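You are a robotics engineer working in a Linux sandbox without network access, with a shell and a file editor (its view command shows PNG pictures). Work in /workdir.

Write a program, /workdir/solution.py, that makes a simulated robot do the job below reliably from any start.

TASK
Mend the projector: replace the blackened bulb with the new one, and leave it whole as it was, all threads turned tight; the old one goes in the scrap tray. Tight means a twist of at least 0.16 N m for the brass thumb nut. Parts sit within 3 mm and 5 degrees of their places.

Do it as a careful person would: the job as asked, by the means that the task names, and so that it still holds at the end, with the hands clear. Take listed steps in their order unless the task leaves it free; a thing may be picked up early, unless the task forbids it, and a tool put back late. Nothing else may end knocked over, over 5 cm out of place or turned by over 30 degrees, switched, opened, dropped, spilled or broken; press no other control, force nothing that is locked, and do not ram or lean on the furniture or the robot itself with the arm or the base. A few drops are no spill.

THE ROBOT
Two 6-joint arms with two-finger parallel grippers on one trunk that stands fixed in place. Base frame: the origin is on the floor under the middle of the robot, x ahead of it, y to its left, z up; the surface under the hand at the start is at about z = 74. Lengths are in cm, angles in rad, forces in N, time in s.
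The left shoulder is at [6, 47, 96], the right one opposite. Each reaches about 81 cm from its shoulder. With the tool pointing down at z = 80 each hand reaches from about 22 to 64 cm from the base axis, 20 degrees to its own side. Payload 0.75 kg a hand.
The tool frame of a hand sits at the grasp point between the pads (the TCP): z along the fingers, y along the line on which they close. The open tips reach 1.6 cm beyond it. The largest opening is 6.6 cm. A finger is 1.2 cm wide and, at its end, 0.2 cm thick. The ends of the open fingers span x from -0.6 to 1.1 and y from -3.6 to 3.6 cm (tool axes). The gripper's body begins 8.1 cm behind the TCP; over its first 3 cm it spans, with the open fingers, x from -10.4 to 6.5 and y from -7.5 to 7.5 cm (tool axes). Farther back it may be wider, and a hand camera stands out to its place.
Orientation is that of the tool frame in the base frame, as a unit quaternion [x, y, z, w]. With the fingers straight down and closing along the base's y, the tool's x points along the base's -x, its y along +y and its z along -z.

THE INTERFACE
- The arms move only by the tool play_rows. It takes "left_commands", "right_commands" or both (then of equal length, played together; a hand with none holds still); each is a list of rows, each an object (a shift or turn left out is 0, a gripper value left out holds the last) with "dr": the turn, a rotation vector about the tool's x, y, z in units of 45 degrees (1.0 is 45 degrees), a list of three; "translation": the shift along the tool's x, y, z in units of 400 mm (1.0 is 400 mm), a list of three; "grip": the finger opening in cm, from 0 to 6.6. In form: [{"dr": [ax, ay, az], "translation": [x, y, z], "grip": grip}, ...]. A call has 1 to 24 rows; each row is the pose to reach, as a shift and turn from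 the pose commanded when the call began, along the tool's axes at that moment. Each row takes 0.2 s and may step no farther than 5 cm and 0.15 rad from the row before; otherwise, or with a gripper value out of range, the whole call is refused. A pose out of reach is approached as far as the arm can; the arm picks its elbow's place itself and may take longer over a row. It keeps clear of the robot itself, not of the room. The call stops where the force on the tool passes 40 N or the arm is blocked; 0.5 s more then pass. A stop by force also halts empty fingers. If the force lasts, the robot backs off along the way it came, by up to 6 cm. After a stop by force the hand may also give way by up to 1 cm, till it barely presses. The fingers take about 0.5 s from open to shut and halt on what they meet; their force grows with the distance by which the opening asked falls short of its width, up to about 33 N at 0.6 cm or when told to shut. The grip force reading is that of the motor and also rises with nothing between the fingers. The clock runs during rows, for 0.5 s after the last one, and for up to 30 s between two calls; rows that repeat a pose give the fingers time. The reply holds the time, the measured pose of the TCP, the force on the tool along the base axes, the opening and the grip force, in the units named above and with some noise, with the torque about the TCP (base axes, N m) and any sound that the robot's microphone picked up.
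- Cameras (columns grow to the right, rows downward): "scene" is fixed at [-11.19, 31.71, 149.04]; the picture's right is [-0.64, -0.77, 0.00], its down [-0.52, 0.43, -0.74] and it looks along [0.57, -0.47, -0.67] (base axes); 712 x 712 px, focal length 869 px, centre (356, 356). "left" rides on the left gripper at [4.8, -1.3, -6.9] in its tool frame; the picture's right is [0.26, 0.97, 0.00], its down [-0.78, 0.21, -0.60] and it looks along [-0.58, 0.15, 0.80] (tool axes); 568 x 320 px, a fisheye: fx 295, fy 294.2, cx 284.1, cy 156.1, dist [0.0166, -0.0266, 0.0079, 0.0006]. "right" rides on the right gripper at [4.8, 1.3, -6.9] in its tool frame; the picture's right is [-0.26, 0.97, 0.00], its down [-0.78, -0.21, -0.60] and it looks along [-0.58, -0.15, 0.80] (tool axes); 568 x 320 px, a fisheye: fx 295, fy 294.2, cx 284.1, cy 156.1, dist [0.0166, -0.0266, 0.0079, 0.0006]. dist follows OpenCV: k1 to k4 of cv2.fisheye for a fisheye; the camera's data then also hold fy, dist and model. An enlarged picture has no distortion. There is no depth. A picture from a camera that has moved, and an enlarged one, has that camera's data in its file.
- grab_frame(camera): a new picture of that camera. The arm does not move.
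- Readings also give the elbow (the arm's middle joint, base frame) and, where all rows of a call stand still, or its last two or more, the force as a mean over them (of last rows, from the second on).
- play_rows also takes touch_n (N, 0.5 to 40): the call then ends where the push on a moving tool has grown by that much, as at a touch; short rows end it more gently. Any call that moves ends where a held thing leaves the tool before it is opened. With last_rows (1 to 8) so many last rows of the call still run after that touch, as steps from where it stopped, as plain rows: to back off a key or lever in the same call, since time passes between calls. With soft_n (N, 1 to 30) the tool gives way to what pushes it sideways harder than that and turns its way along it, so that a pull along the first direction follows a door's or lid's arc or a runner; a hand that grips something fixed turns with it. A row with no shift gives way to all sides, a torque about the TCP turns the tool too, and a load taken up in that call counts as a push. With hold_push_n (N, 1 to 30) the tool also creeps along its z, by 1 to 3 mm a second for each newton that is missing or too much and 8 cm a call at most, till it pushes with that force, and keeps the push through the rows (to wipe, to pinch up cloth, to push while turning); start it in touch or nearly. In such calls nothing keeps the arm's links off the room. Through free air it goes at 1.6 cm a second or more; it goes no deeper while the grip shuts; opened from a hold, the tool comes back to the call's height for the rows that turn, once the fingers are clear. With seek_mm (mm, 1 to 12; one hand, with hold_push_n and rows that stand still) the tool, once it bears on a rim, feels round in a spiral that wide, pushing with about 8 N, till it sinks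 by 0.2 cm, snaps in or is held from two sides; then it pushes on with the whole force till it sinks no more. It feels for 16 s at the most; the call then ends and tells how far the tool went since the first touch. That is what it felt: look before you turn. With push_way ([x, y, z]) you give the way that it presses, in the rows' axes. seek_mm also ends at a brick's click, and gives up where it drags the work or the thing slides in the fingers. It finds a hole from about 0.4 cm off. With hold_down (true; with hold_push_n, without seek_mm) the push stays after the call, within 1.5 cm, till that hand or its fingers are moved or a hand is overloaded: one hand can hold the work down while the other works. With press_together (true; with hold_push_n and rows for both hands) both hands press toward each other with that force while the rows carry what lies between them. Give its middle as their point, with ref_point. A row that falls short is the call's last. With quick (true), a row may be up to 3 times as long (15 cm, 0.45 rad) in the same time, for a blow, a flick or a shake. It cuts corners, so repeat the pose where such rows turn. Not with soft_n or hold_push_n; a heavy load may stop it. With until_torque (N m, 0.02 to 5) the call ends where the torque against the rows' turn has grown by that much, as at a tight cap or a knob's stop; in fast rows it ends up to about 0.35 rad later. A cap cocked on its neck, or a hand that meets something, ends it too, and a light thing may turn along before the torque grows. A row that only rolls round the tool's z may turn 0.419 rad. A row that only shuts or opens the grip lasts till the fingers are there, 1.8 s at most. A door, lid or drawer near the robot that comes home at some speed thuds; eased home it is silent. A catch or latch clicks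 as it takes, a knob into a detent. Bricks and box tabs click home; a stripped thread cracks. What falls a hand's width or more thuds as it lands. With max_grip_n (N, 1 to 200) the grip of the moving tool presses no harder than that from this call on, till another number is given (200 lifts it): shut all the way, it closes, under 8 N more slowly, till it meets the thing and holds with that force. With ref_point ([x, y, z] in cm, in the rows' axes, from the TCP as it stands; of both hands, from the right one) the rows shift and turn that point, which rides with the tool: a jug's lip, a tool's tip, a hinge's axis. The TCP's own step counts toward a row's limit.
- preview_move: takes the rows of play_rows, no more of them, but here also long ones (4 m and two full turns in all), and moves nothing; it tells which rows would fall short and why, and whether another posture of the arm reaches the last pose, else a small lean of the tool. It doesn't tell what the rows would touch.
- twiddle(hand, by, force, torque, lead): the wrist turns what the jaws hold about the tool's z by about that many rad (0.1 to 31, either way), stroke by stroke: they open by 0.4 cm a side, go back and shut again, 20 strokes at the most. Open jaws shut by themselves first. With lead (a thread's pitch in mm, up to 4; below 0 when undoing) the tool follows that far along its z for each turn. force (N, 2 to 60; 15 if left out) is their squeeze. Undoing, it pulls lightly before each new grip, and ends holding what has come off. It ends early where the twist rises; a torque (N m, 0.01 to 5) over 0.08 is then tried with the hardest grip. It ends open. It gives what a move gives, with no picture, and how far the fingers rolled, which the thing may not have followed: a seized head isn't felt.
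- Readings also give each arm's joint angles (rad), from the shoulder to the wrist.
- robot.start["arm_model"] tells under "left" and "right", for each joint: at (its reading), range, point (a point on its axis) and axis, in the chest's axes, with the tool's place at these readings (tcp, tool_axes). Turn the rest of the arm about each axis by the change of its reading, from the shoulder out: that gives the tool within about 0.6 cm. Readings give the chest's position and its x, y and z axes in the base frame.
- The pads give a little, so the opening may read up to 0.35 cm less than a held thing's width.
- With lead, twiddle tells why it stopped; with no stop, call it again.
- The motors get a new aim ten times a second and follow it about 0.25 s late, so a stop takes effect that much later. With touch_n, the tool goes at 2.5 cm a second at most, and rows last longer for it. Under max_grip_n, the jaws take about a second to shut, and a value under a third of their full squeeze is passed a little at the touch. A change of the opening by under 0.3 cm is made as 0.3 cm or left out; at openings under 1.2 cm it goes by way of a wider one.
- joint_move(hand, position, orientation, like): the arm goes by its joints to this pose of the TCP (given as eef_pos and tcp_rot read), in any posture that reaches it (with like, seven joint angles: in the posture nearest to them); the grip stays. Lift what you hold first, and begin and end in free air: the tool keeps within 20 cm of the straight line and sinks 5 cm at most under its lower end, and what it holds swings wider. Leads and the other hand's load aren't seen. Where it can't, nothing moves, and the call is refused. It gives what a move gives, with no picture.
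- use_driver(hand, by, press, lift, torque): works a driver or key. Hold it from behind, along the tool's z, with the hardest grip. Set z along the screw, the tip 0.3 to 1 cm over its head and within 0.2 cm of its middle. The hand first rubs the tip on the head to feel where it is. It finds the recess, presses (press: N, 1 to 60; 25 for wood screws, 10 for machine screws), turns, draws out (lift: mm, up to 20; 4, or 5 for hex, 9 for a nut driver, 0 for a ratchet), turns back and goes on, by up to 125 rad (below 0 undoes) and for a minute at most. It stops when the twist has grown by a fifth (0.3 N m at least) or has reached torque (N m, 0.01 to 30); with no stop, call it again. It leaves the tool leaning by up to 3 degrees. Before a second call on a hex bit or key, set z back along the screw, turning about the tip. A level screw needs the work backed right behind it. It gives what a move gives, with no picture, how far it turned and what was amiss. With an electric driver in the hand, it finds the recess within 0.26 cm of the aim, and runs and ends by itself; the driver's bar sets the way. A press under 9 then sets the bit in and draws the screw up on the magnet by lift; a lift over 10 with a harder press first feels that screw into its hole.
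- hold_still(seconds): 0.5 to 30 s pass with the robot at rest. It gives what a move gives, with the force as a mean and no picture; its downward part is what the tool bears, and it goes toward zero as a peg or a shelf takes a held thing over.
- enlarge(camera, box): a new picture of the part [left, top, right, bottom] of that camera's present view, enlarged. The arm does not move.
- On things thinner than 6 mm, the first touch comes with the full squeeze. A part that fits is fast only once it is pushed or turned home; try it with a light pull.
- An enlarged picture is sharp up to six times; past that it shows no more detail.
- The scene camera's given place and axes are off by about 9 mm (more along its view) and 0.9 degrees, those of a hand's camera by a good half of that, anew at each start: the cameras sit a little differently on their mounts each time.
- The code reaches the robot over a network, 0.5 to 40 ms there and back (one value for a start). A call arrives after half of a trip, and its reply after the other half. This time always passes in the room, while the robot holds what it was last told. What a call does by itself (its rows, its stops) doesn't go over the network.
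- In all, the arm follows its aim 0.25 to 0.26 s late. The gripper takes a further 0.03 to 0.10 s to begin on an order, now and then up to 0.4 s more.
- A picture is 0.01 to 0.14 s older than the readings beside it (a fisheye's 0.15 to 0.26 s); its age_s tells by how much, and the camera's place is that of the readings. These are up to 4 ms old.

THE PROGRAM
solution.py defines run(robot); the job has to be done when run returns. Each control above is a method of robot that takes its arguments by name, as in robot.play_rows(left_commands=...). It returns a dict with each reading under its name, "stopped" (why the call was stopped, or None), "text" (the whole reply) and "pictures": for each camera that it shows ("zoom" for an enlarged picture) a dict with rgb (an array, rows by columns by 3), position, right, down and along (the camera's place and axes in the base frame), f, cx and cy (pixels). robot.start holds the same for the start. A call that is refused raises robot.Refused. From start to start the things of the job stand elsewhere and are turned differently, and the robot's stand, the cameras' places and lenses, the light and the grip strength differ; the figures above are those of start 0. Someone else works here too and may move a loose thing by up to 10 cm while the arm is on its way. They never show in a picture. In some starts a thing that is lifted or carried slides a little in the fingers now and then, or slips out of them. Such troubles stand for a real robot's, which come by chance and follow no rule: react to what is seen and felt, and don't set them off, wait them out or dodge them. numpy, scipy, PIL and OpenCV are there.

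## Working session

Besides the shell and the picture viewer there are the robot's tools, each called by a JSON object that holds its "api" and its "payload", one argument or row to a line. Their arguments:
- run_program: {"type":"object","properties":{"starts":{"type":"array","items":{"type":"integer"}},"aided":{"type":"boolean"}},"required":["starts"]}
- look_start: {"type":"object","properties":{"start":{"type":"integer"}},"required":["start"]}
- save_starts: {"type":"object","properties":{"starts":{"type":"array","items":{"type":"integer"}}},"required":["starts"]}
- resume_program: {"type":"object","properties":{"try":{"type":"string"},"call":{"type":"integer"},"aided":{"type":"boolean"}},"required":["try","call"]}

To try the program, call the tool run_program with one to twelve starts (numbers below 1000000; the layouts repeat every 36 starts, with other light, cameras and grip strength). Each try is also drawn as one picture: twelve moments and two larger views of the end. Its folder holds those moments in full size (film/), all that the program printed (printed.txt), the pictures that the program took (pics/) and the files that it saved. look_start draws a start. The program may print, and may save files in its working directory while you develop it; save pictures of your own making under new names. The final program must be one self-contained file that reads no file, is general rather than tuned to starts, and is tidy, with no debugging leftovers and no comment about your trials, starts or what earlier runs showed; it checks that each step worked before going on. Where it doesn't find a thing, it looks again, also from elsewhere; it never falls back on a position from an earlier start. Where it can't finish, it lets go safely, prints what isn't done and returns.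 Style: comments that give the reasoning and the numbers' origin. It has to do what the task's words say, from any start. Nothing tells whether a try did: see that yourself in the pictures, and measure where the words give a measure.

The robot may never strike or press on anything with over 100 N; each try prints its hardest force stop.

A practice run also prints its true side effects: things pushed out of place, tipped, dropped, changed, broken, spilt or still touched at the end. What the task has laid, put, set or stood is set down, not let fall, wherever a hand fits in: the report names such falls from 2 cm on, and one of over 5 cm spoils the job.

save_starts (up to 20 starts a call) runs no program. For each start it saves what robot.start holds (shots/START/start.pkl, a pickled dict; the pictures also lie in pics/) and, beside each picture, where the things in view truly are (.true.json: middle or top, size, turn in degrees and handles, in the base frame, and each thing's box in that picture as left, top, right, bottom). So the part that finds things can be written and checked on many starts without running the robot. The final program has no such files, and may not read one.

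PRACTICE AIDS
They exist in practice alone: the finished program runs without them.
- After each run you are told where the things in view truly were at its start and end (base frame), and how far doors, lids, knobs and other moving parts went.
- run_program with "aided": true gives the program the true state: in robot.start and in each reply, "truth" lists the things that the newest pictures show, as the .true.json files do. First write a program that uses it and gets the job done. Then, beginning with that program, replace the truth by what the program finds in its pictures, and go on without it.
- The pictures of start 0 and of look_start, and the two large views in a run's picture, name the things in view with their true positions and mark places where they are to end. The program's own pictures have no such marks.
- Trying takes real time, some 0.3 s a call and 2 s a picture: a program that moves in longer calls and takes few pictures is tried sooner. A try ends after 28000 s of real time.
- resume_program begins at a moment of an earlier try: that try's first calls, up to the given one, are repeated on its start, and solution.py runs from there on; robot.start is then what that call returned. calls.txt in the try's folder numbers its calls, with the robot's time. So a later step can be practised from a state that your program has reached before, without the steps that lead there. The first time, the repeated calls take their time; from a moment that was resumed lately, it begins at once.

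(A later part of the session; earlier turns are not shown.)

View /tmp/endB.png

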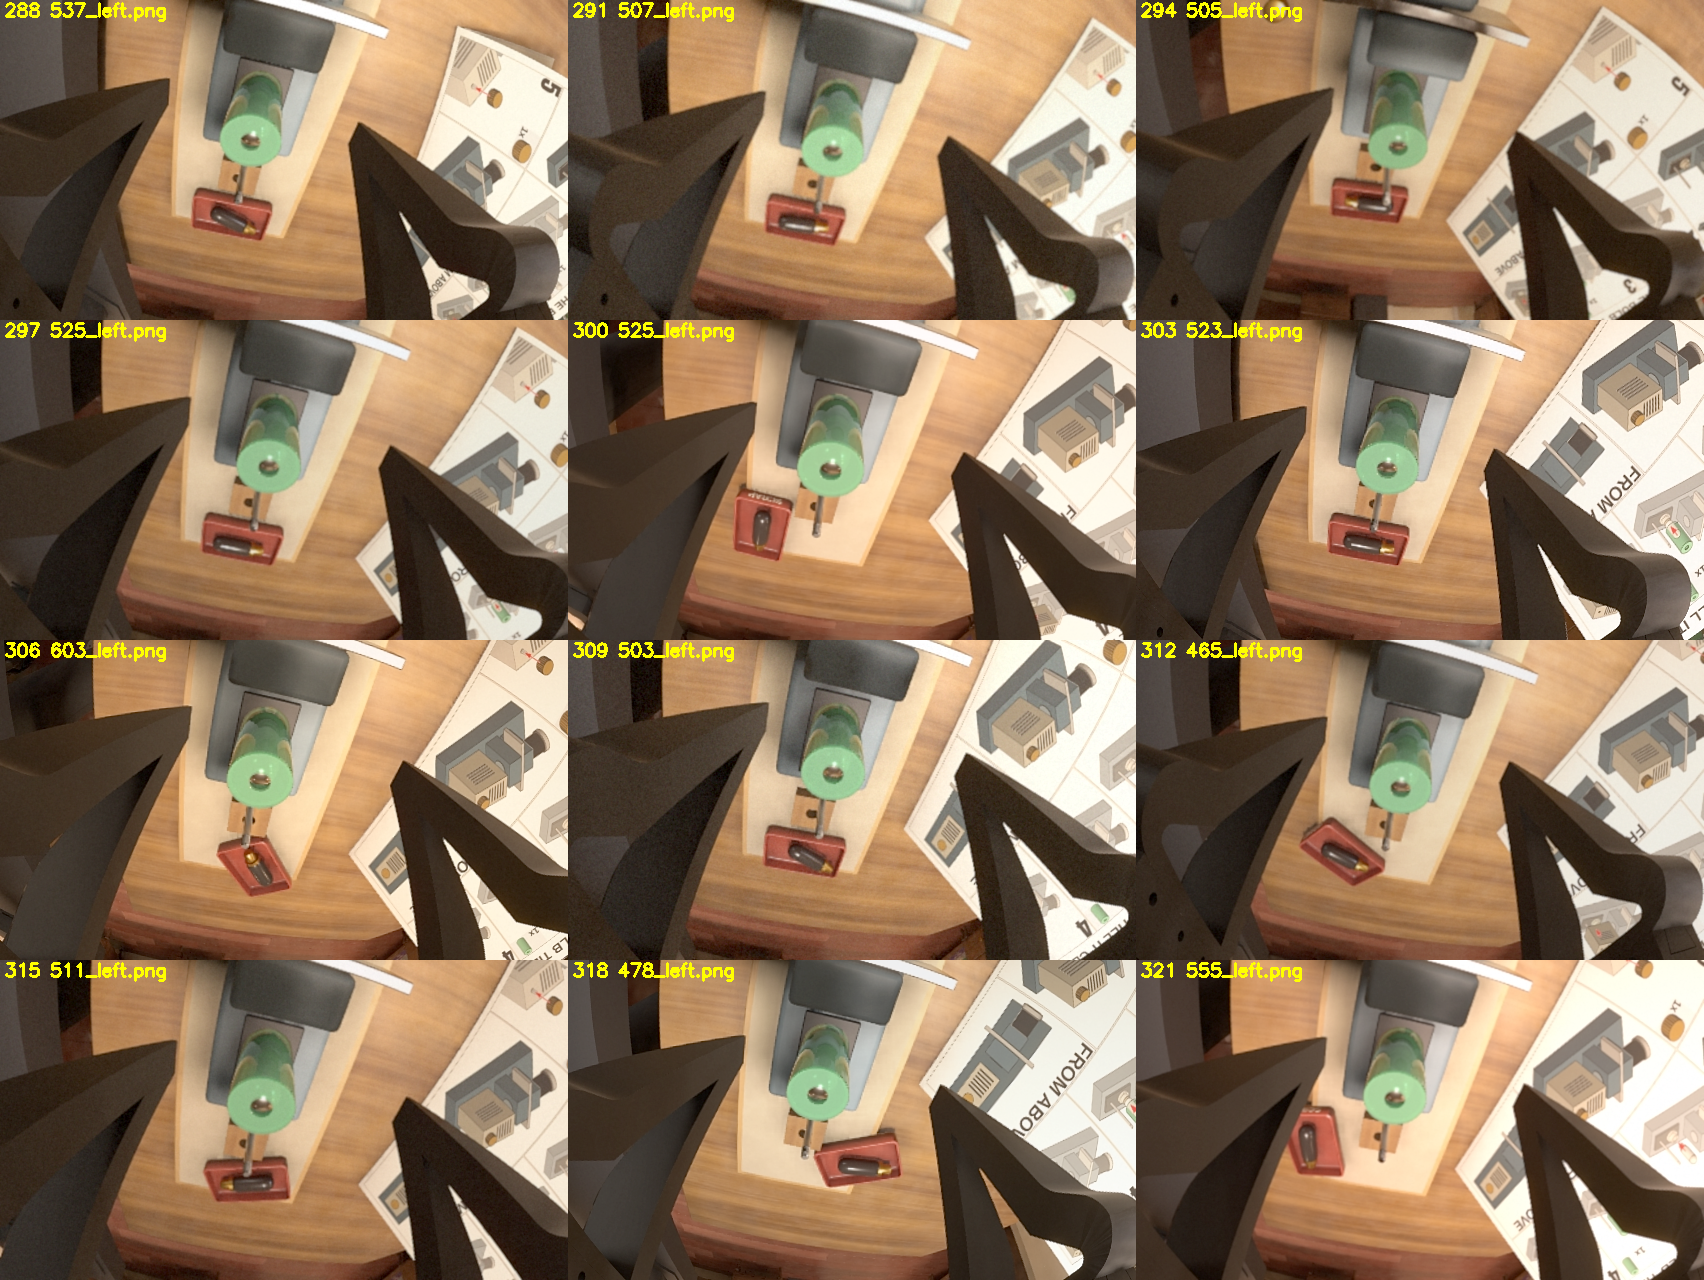

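View /tmp/endC.png

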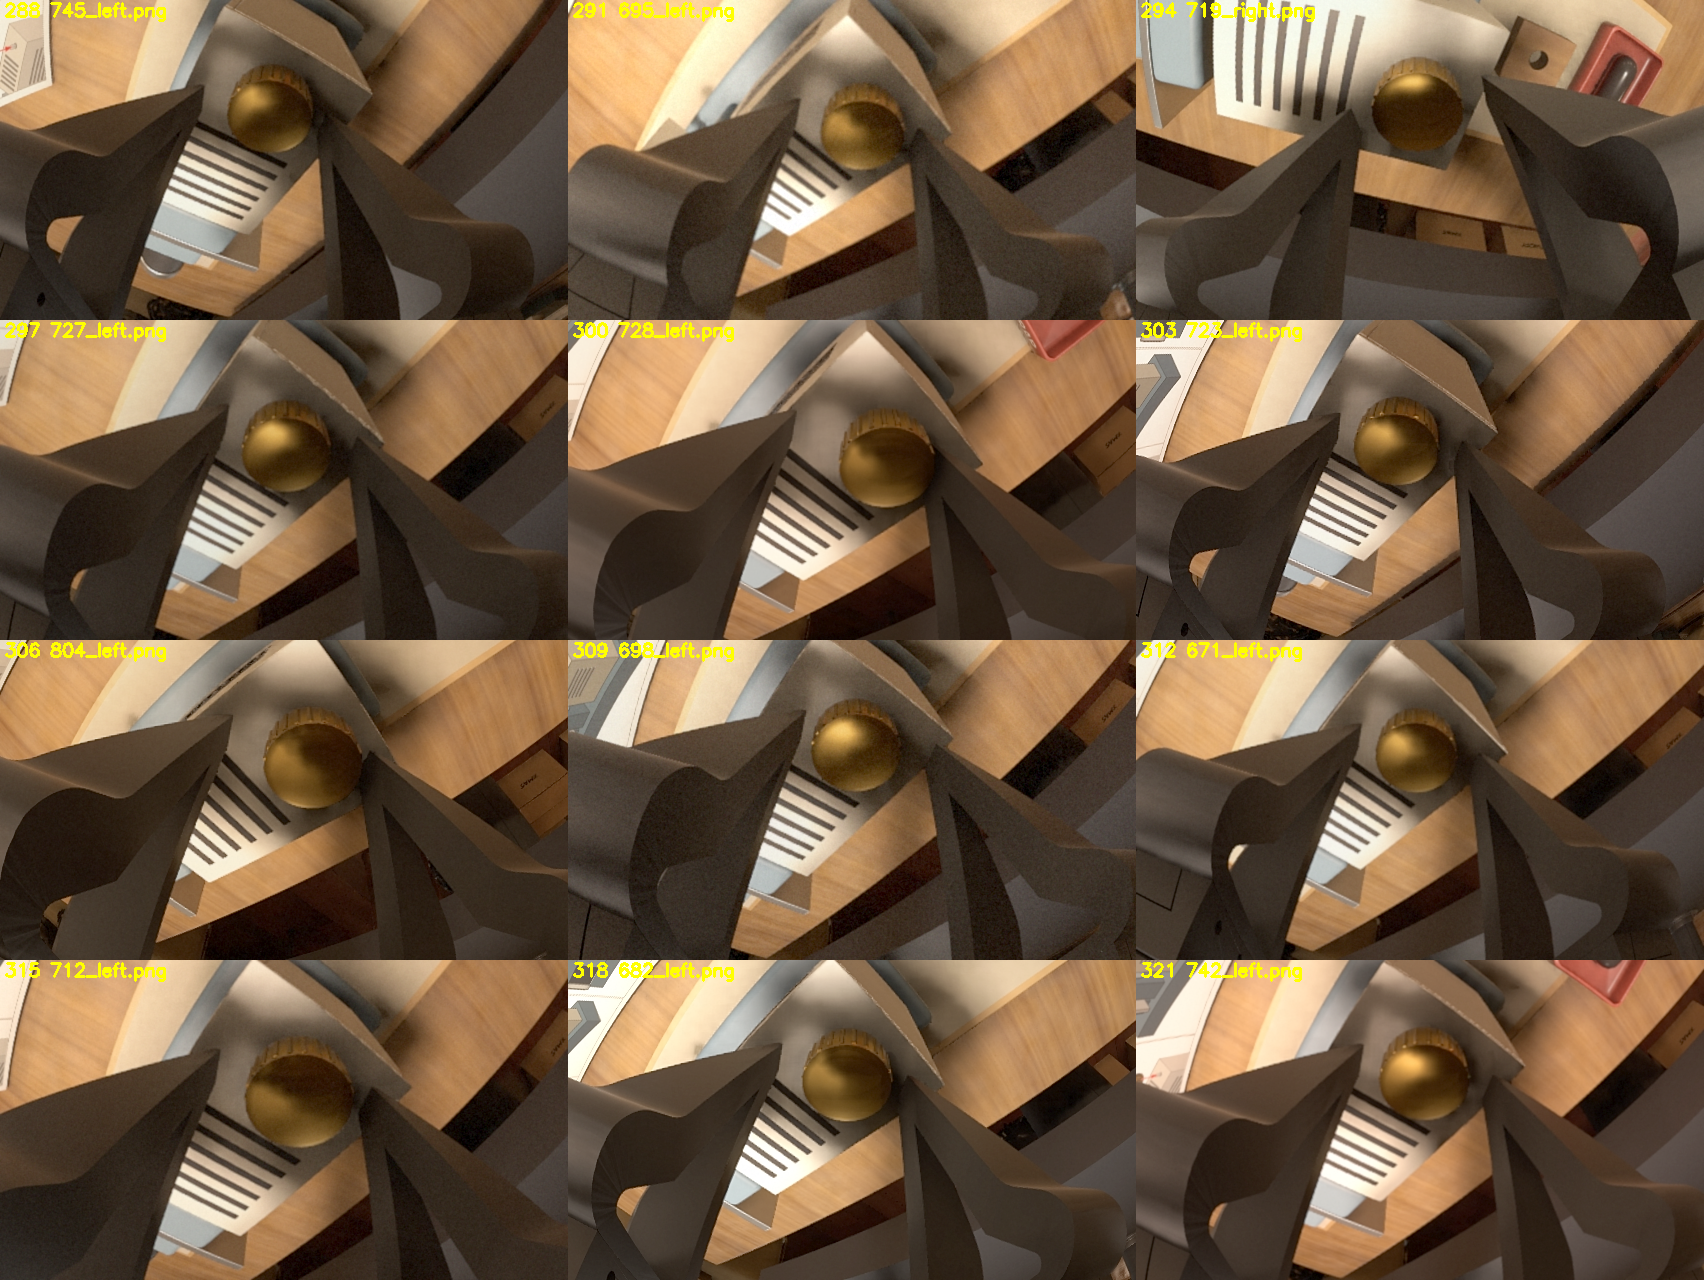

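```bash
cd /workdir && cmp solution.py runs/039_start306/solution.py && echo same; cat > /tmp/s.py <<'E'
import cv2,numpy as np,glob,sys
L=[]
for a in sys.argv[1:]:
    r,lo,hi=a.split(':')
    for f in sorted(glob.glob(f'runs/039_start{r}/pics/*.png')):
        k=int(f.split('/')[-1][:3])
        if int(lo)<=k<=int(hi):
            im=cv2.imread(f)
            if im.shape[0]!=320:
                im=cv2.copyMakeBorder(cv2.resize(im,(320,320)),0,0,124,124,0)
            im=(255*(im/255.)**0.7).astype(np.uint8); cv2.putText(im,r+' '+f.split('/')[-1],(4,16),0,0.6,(0,255,255),2); L.append(im)
while len(L)%3: L.append(np.zeros_like(L[0]))
cv2.imwrite('/tmp/s.png',np.vstack([np.hstack(L[i:i+3]) for i in range(0,len(L),3)]))
E
python3 /tmp/s.py 306:587:625; for r in 309 312; do ls runs/039_start$r/pics | grep png | tail -32 | tr '\n' ' '; echo; done
```

```text
same
423_left.png 426_left.png 443_left.png 447_left.png 467_left.png 487_left.png 492_left.png 494_left.png 501_left.png 503_left.png 505_left.png 507_left.png 518_left.png 523_left.png 551_left.png 556_left.png 559_left.png 569_left.png 574_left.png 575_left.png 576_left.png 590_left.png 601_left.png 604_left.png 612_left.png 623_left.png 635_left.png 647_left.png 660_left.png 673_left.png 684_left.png 698_left.png 
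386_left.png 408_left.png 411_left.png 414_left.png 425_left.png 430_left.png 458_left.png 465_left.png 467_left.png 469_left.png 480_left.png 484_left.png 512_left.png 517_left.png 525_left.png 528_left.png 531_left.png 538_left.png 542_left.png 543_left.png 551_left.png 566_left.png 576_left.png 579_left.png 584_left.png 595_left.png 606_left.png 619_left.png 630_left.png 645_left.png 659_left.png 671_left.png 
```

View /tmp/s.png

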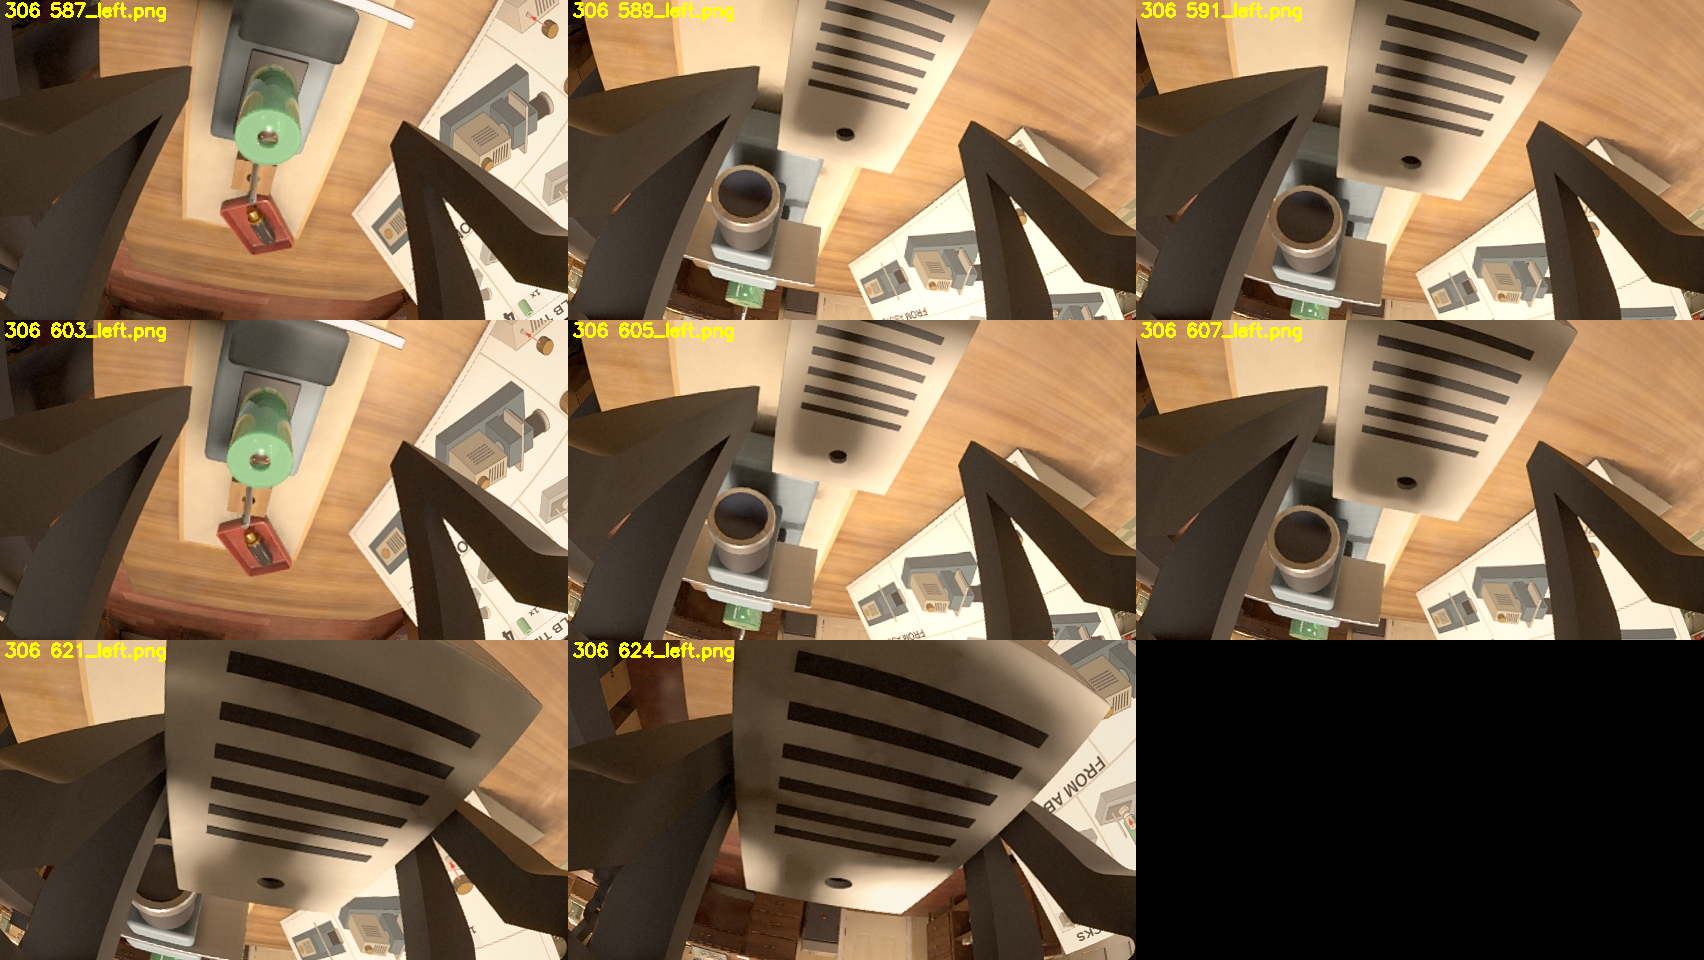

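```bash
cd /workdir && python3 /tmp/s.py 309:492:518 312:517:542 && python3 - <<'E'
import numpy as np
# true end poses as reported: projector (x,y,yaw), cover (x,y,yaw), nut (x,y)
D={288:((36.6,14.9,-91),(36.4,7.8,-91),(36.4,5.1)),291:((41.7,24.8,-91),(41.6,17.8,-90),(41.6,15.0)),
303:((36.6,19.9,-91),(36.6,12.9,-91),(36.5,10.1)),309:((41.5,14.9,-91),(41.4,7.8,-91),(41.3,5.1)),
312:((41.5,14.8,-91),(41.4,7.8,-91),(41.3,5.0)),318:((41.6,24.9,-90),(41.6,17.9,-90),(41.6,15.1)),321:((41.6,14.8,-91),(41.6,7.8,-91),(41.5,5.0))}
for k,(p,c,n) in D.items():
    u=np.array([np.cos(np.radians(p[2])),np.sin(np.radians(p[2]))])
    print(k,'cover off %.1f mm %d deg, nut off %.1f mm'%(10*np.linalg.norm(p[:2]+7*u-c[:2]),c[2]-p[2],10*np.linalg.norm(p[:2]+9.8*u-n)))
E
```

```text
288 cover off 1.3 mm 0 deg, nut off 0.3 mm
291 cover off 0.2 mm 1 deg, nut off 0.7 mm
303 cover off 1.2 mm 0 deg, nut off 0.7 mm
309 cover off 1.0 mm 0 deg, nut off 0.3 mm
312 cover off 0.2 mm 0 deg, nut off 0.3 mm
318 cover off 0.0 mm 0 deg, nut off 0.0 mm
321 cover off 1.2 mm 0 deg, nut off 0.7 mm
```

View /tmp/s.png

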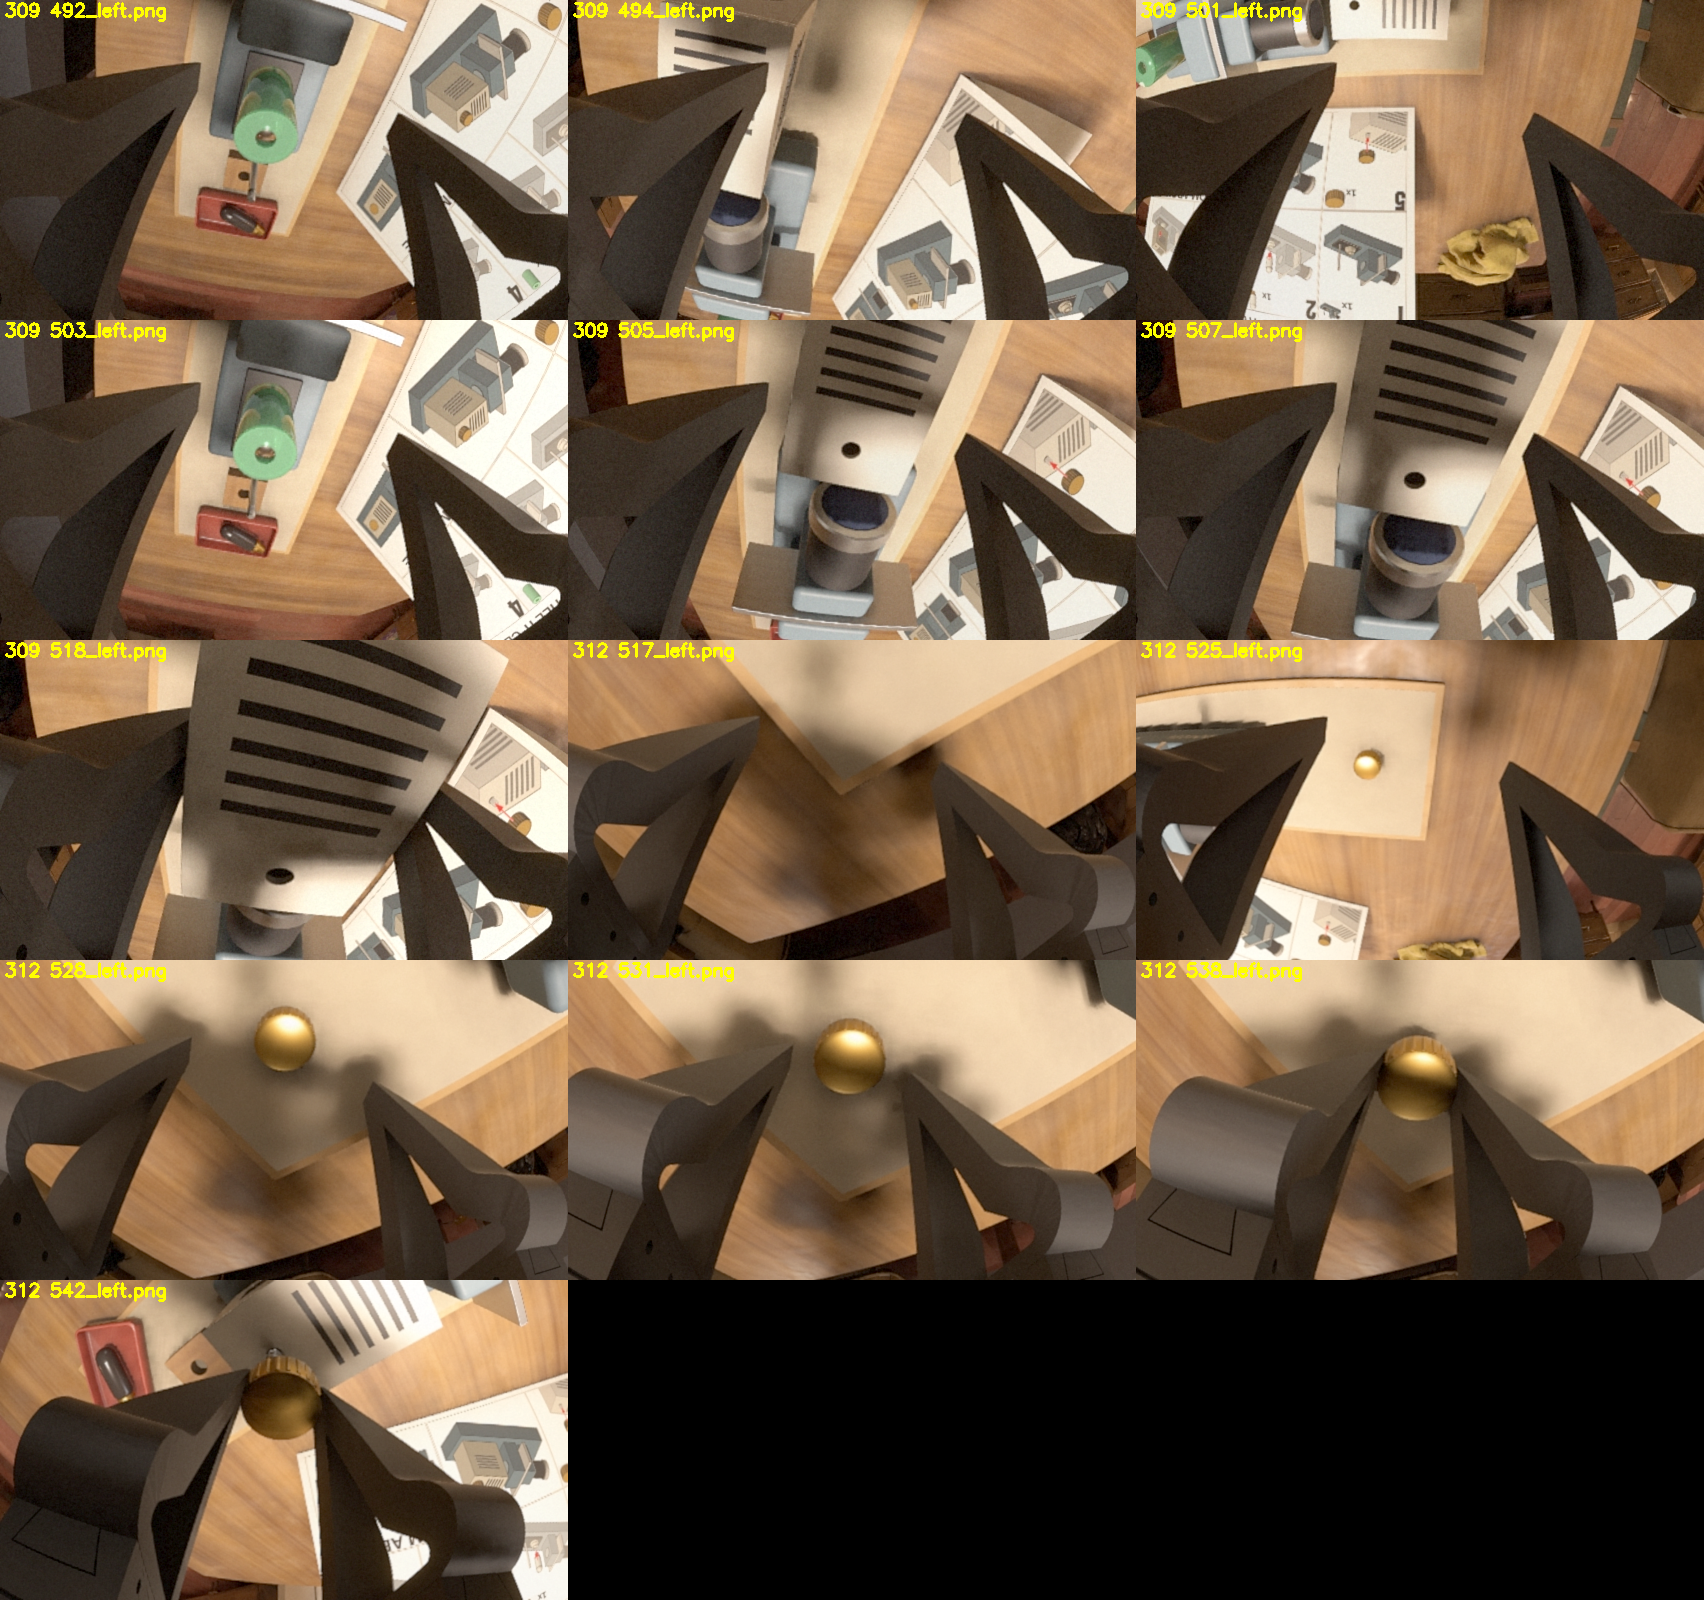

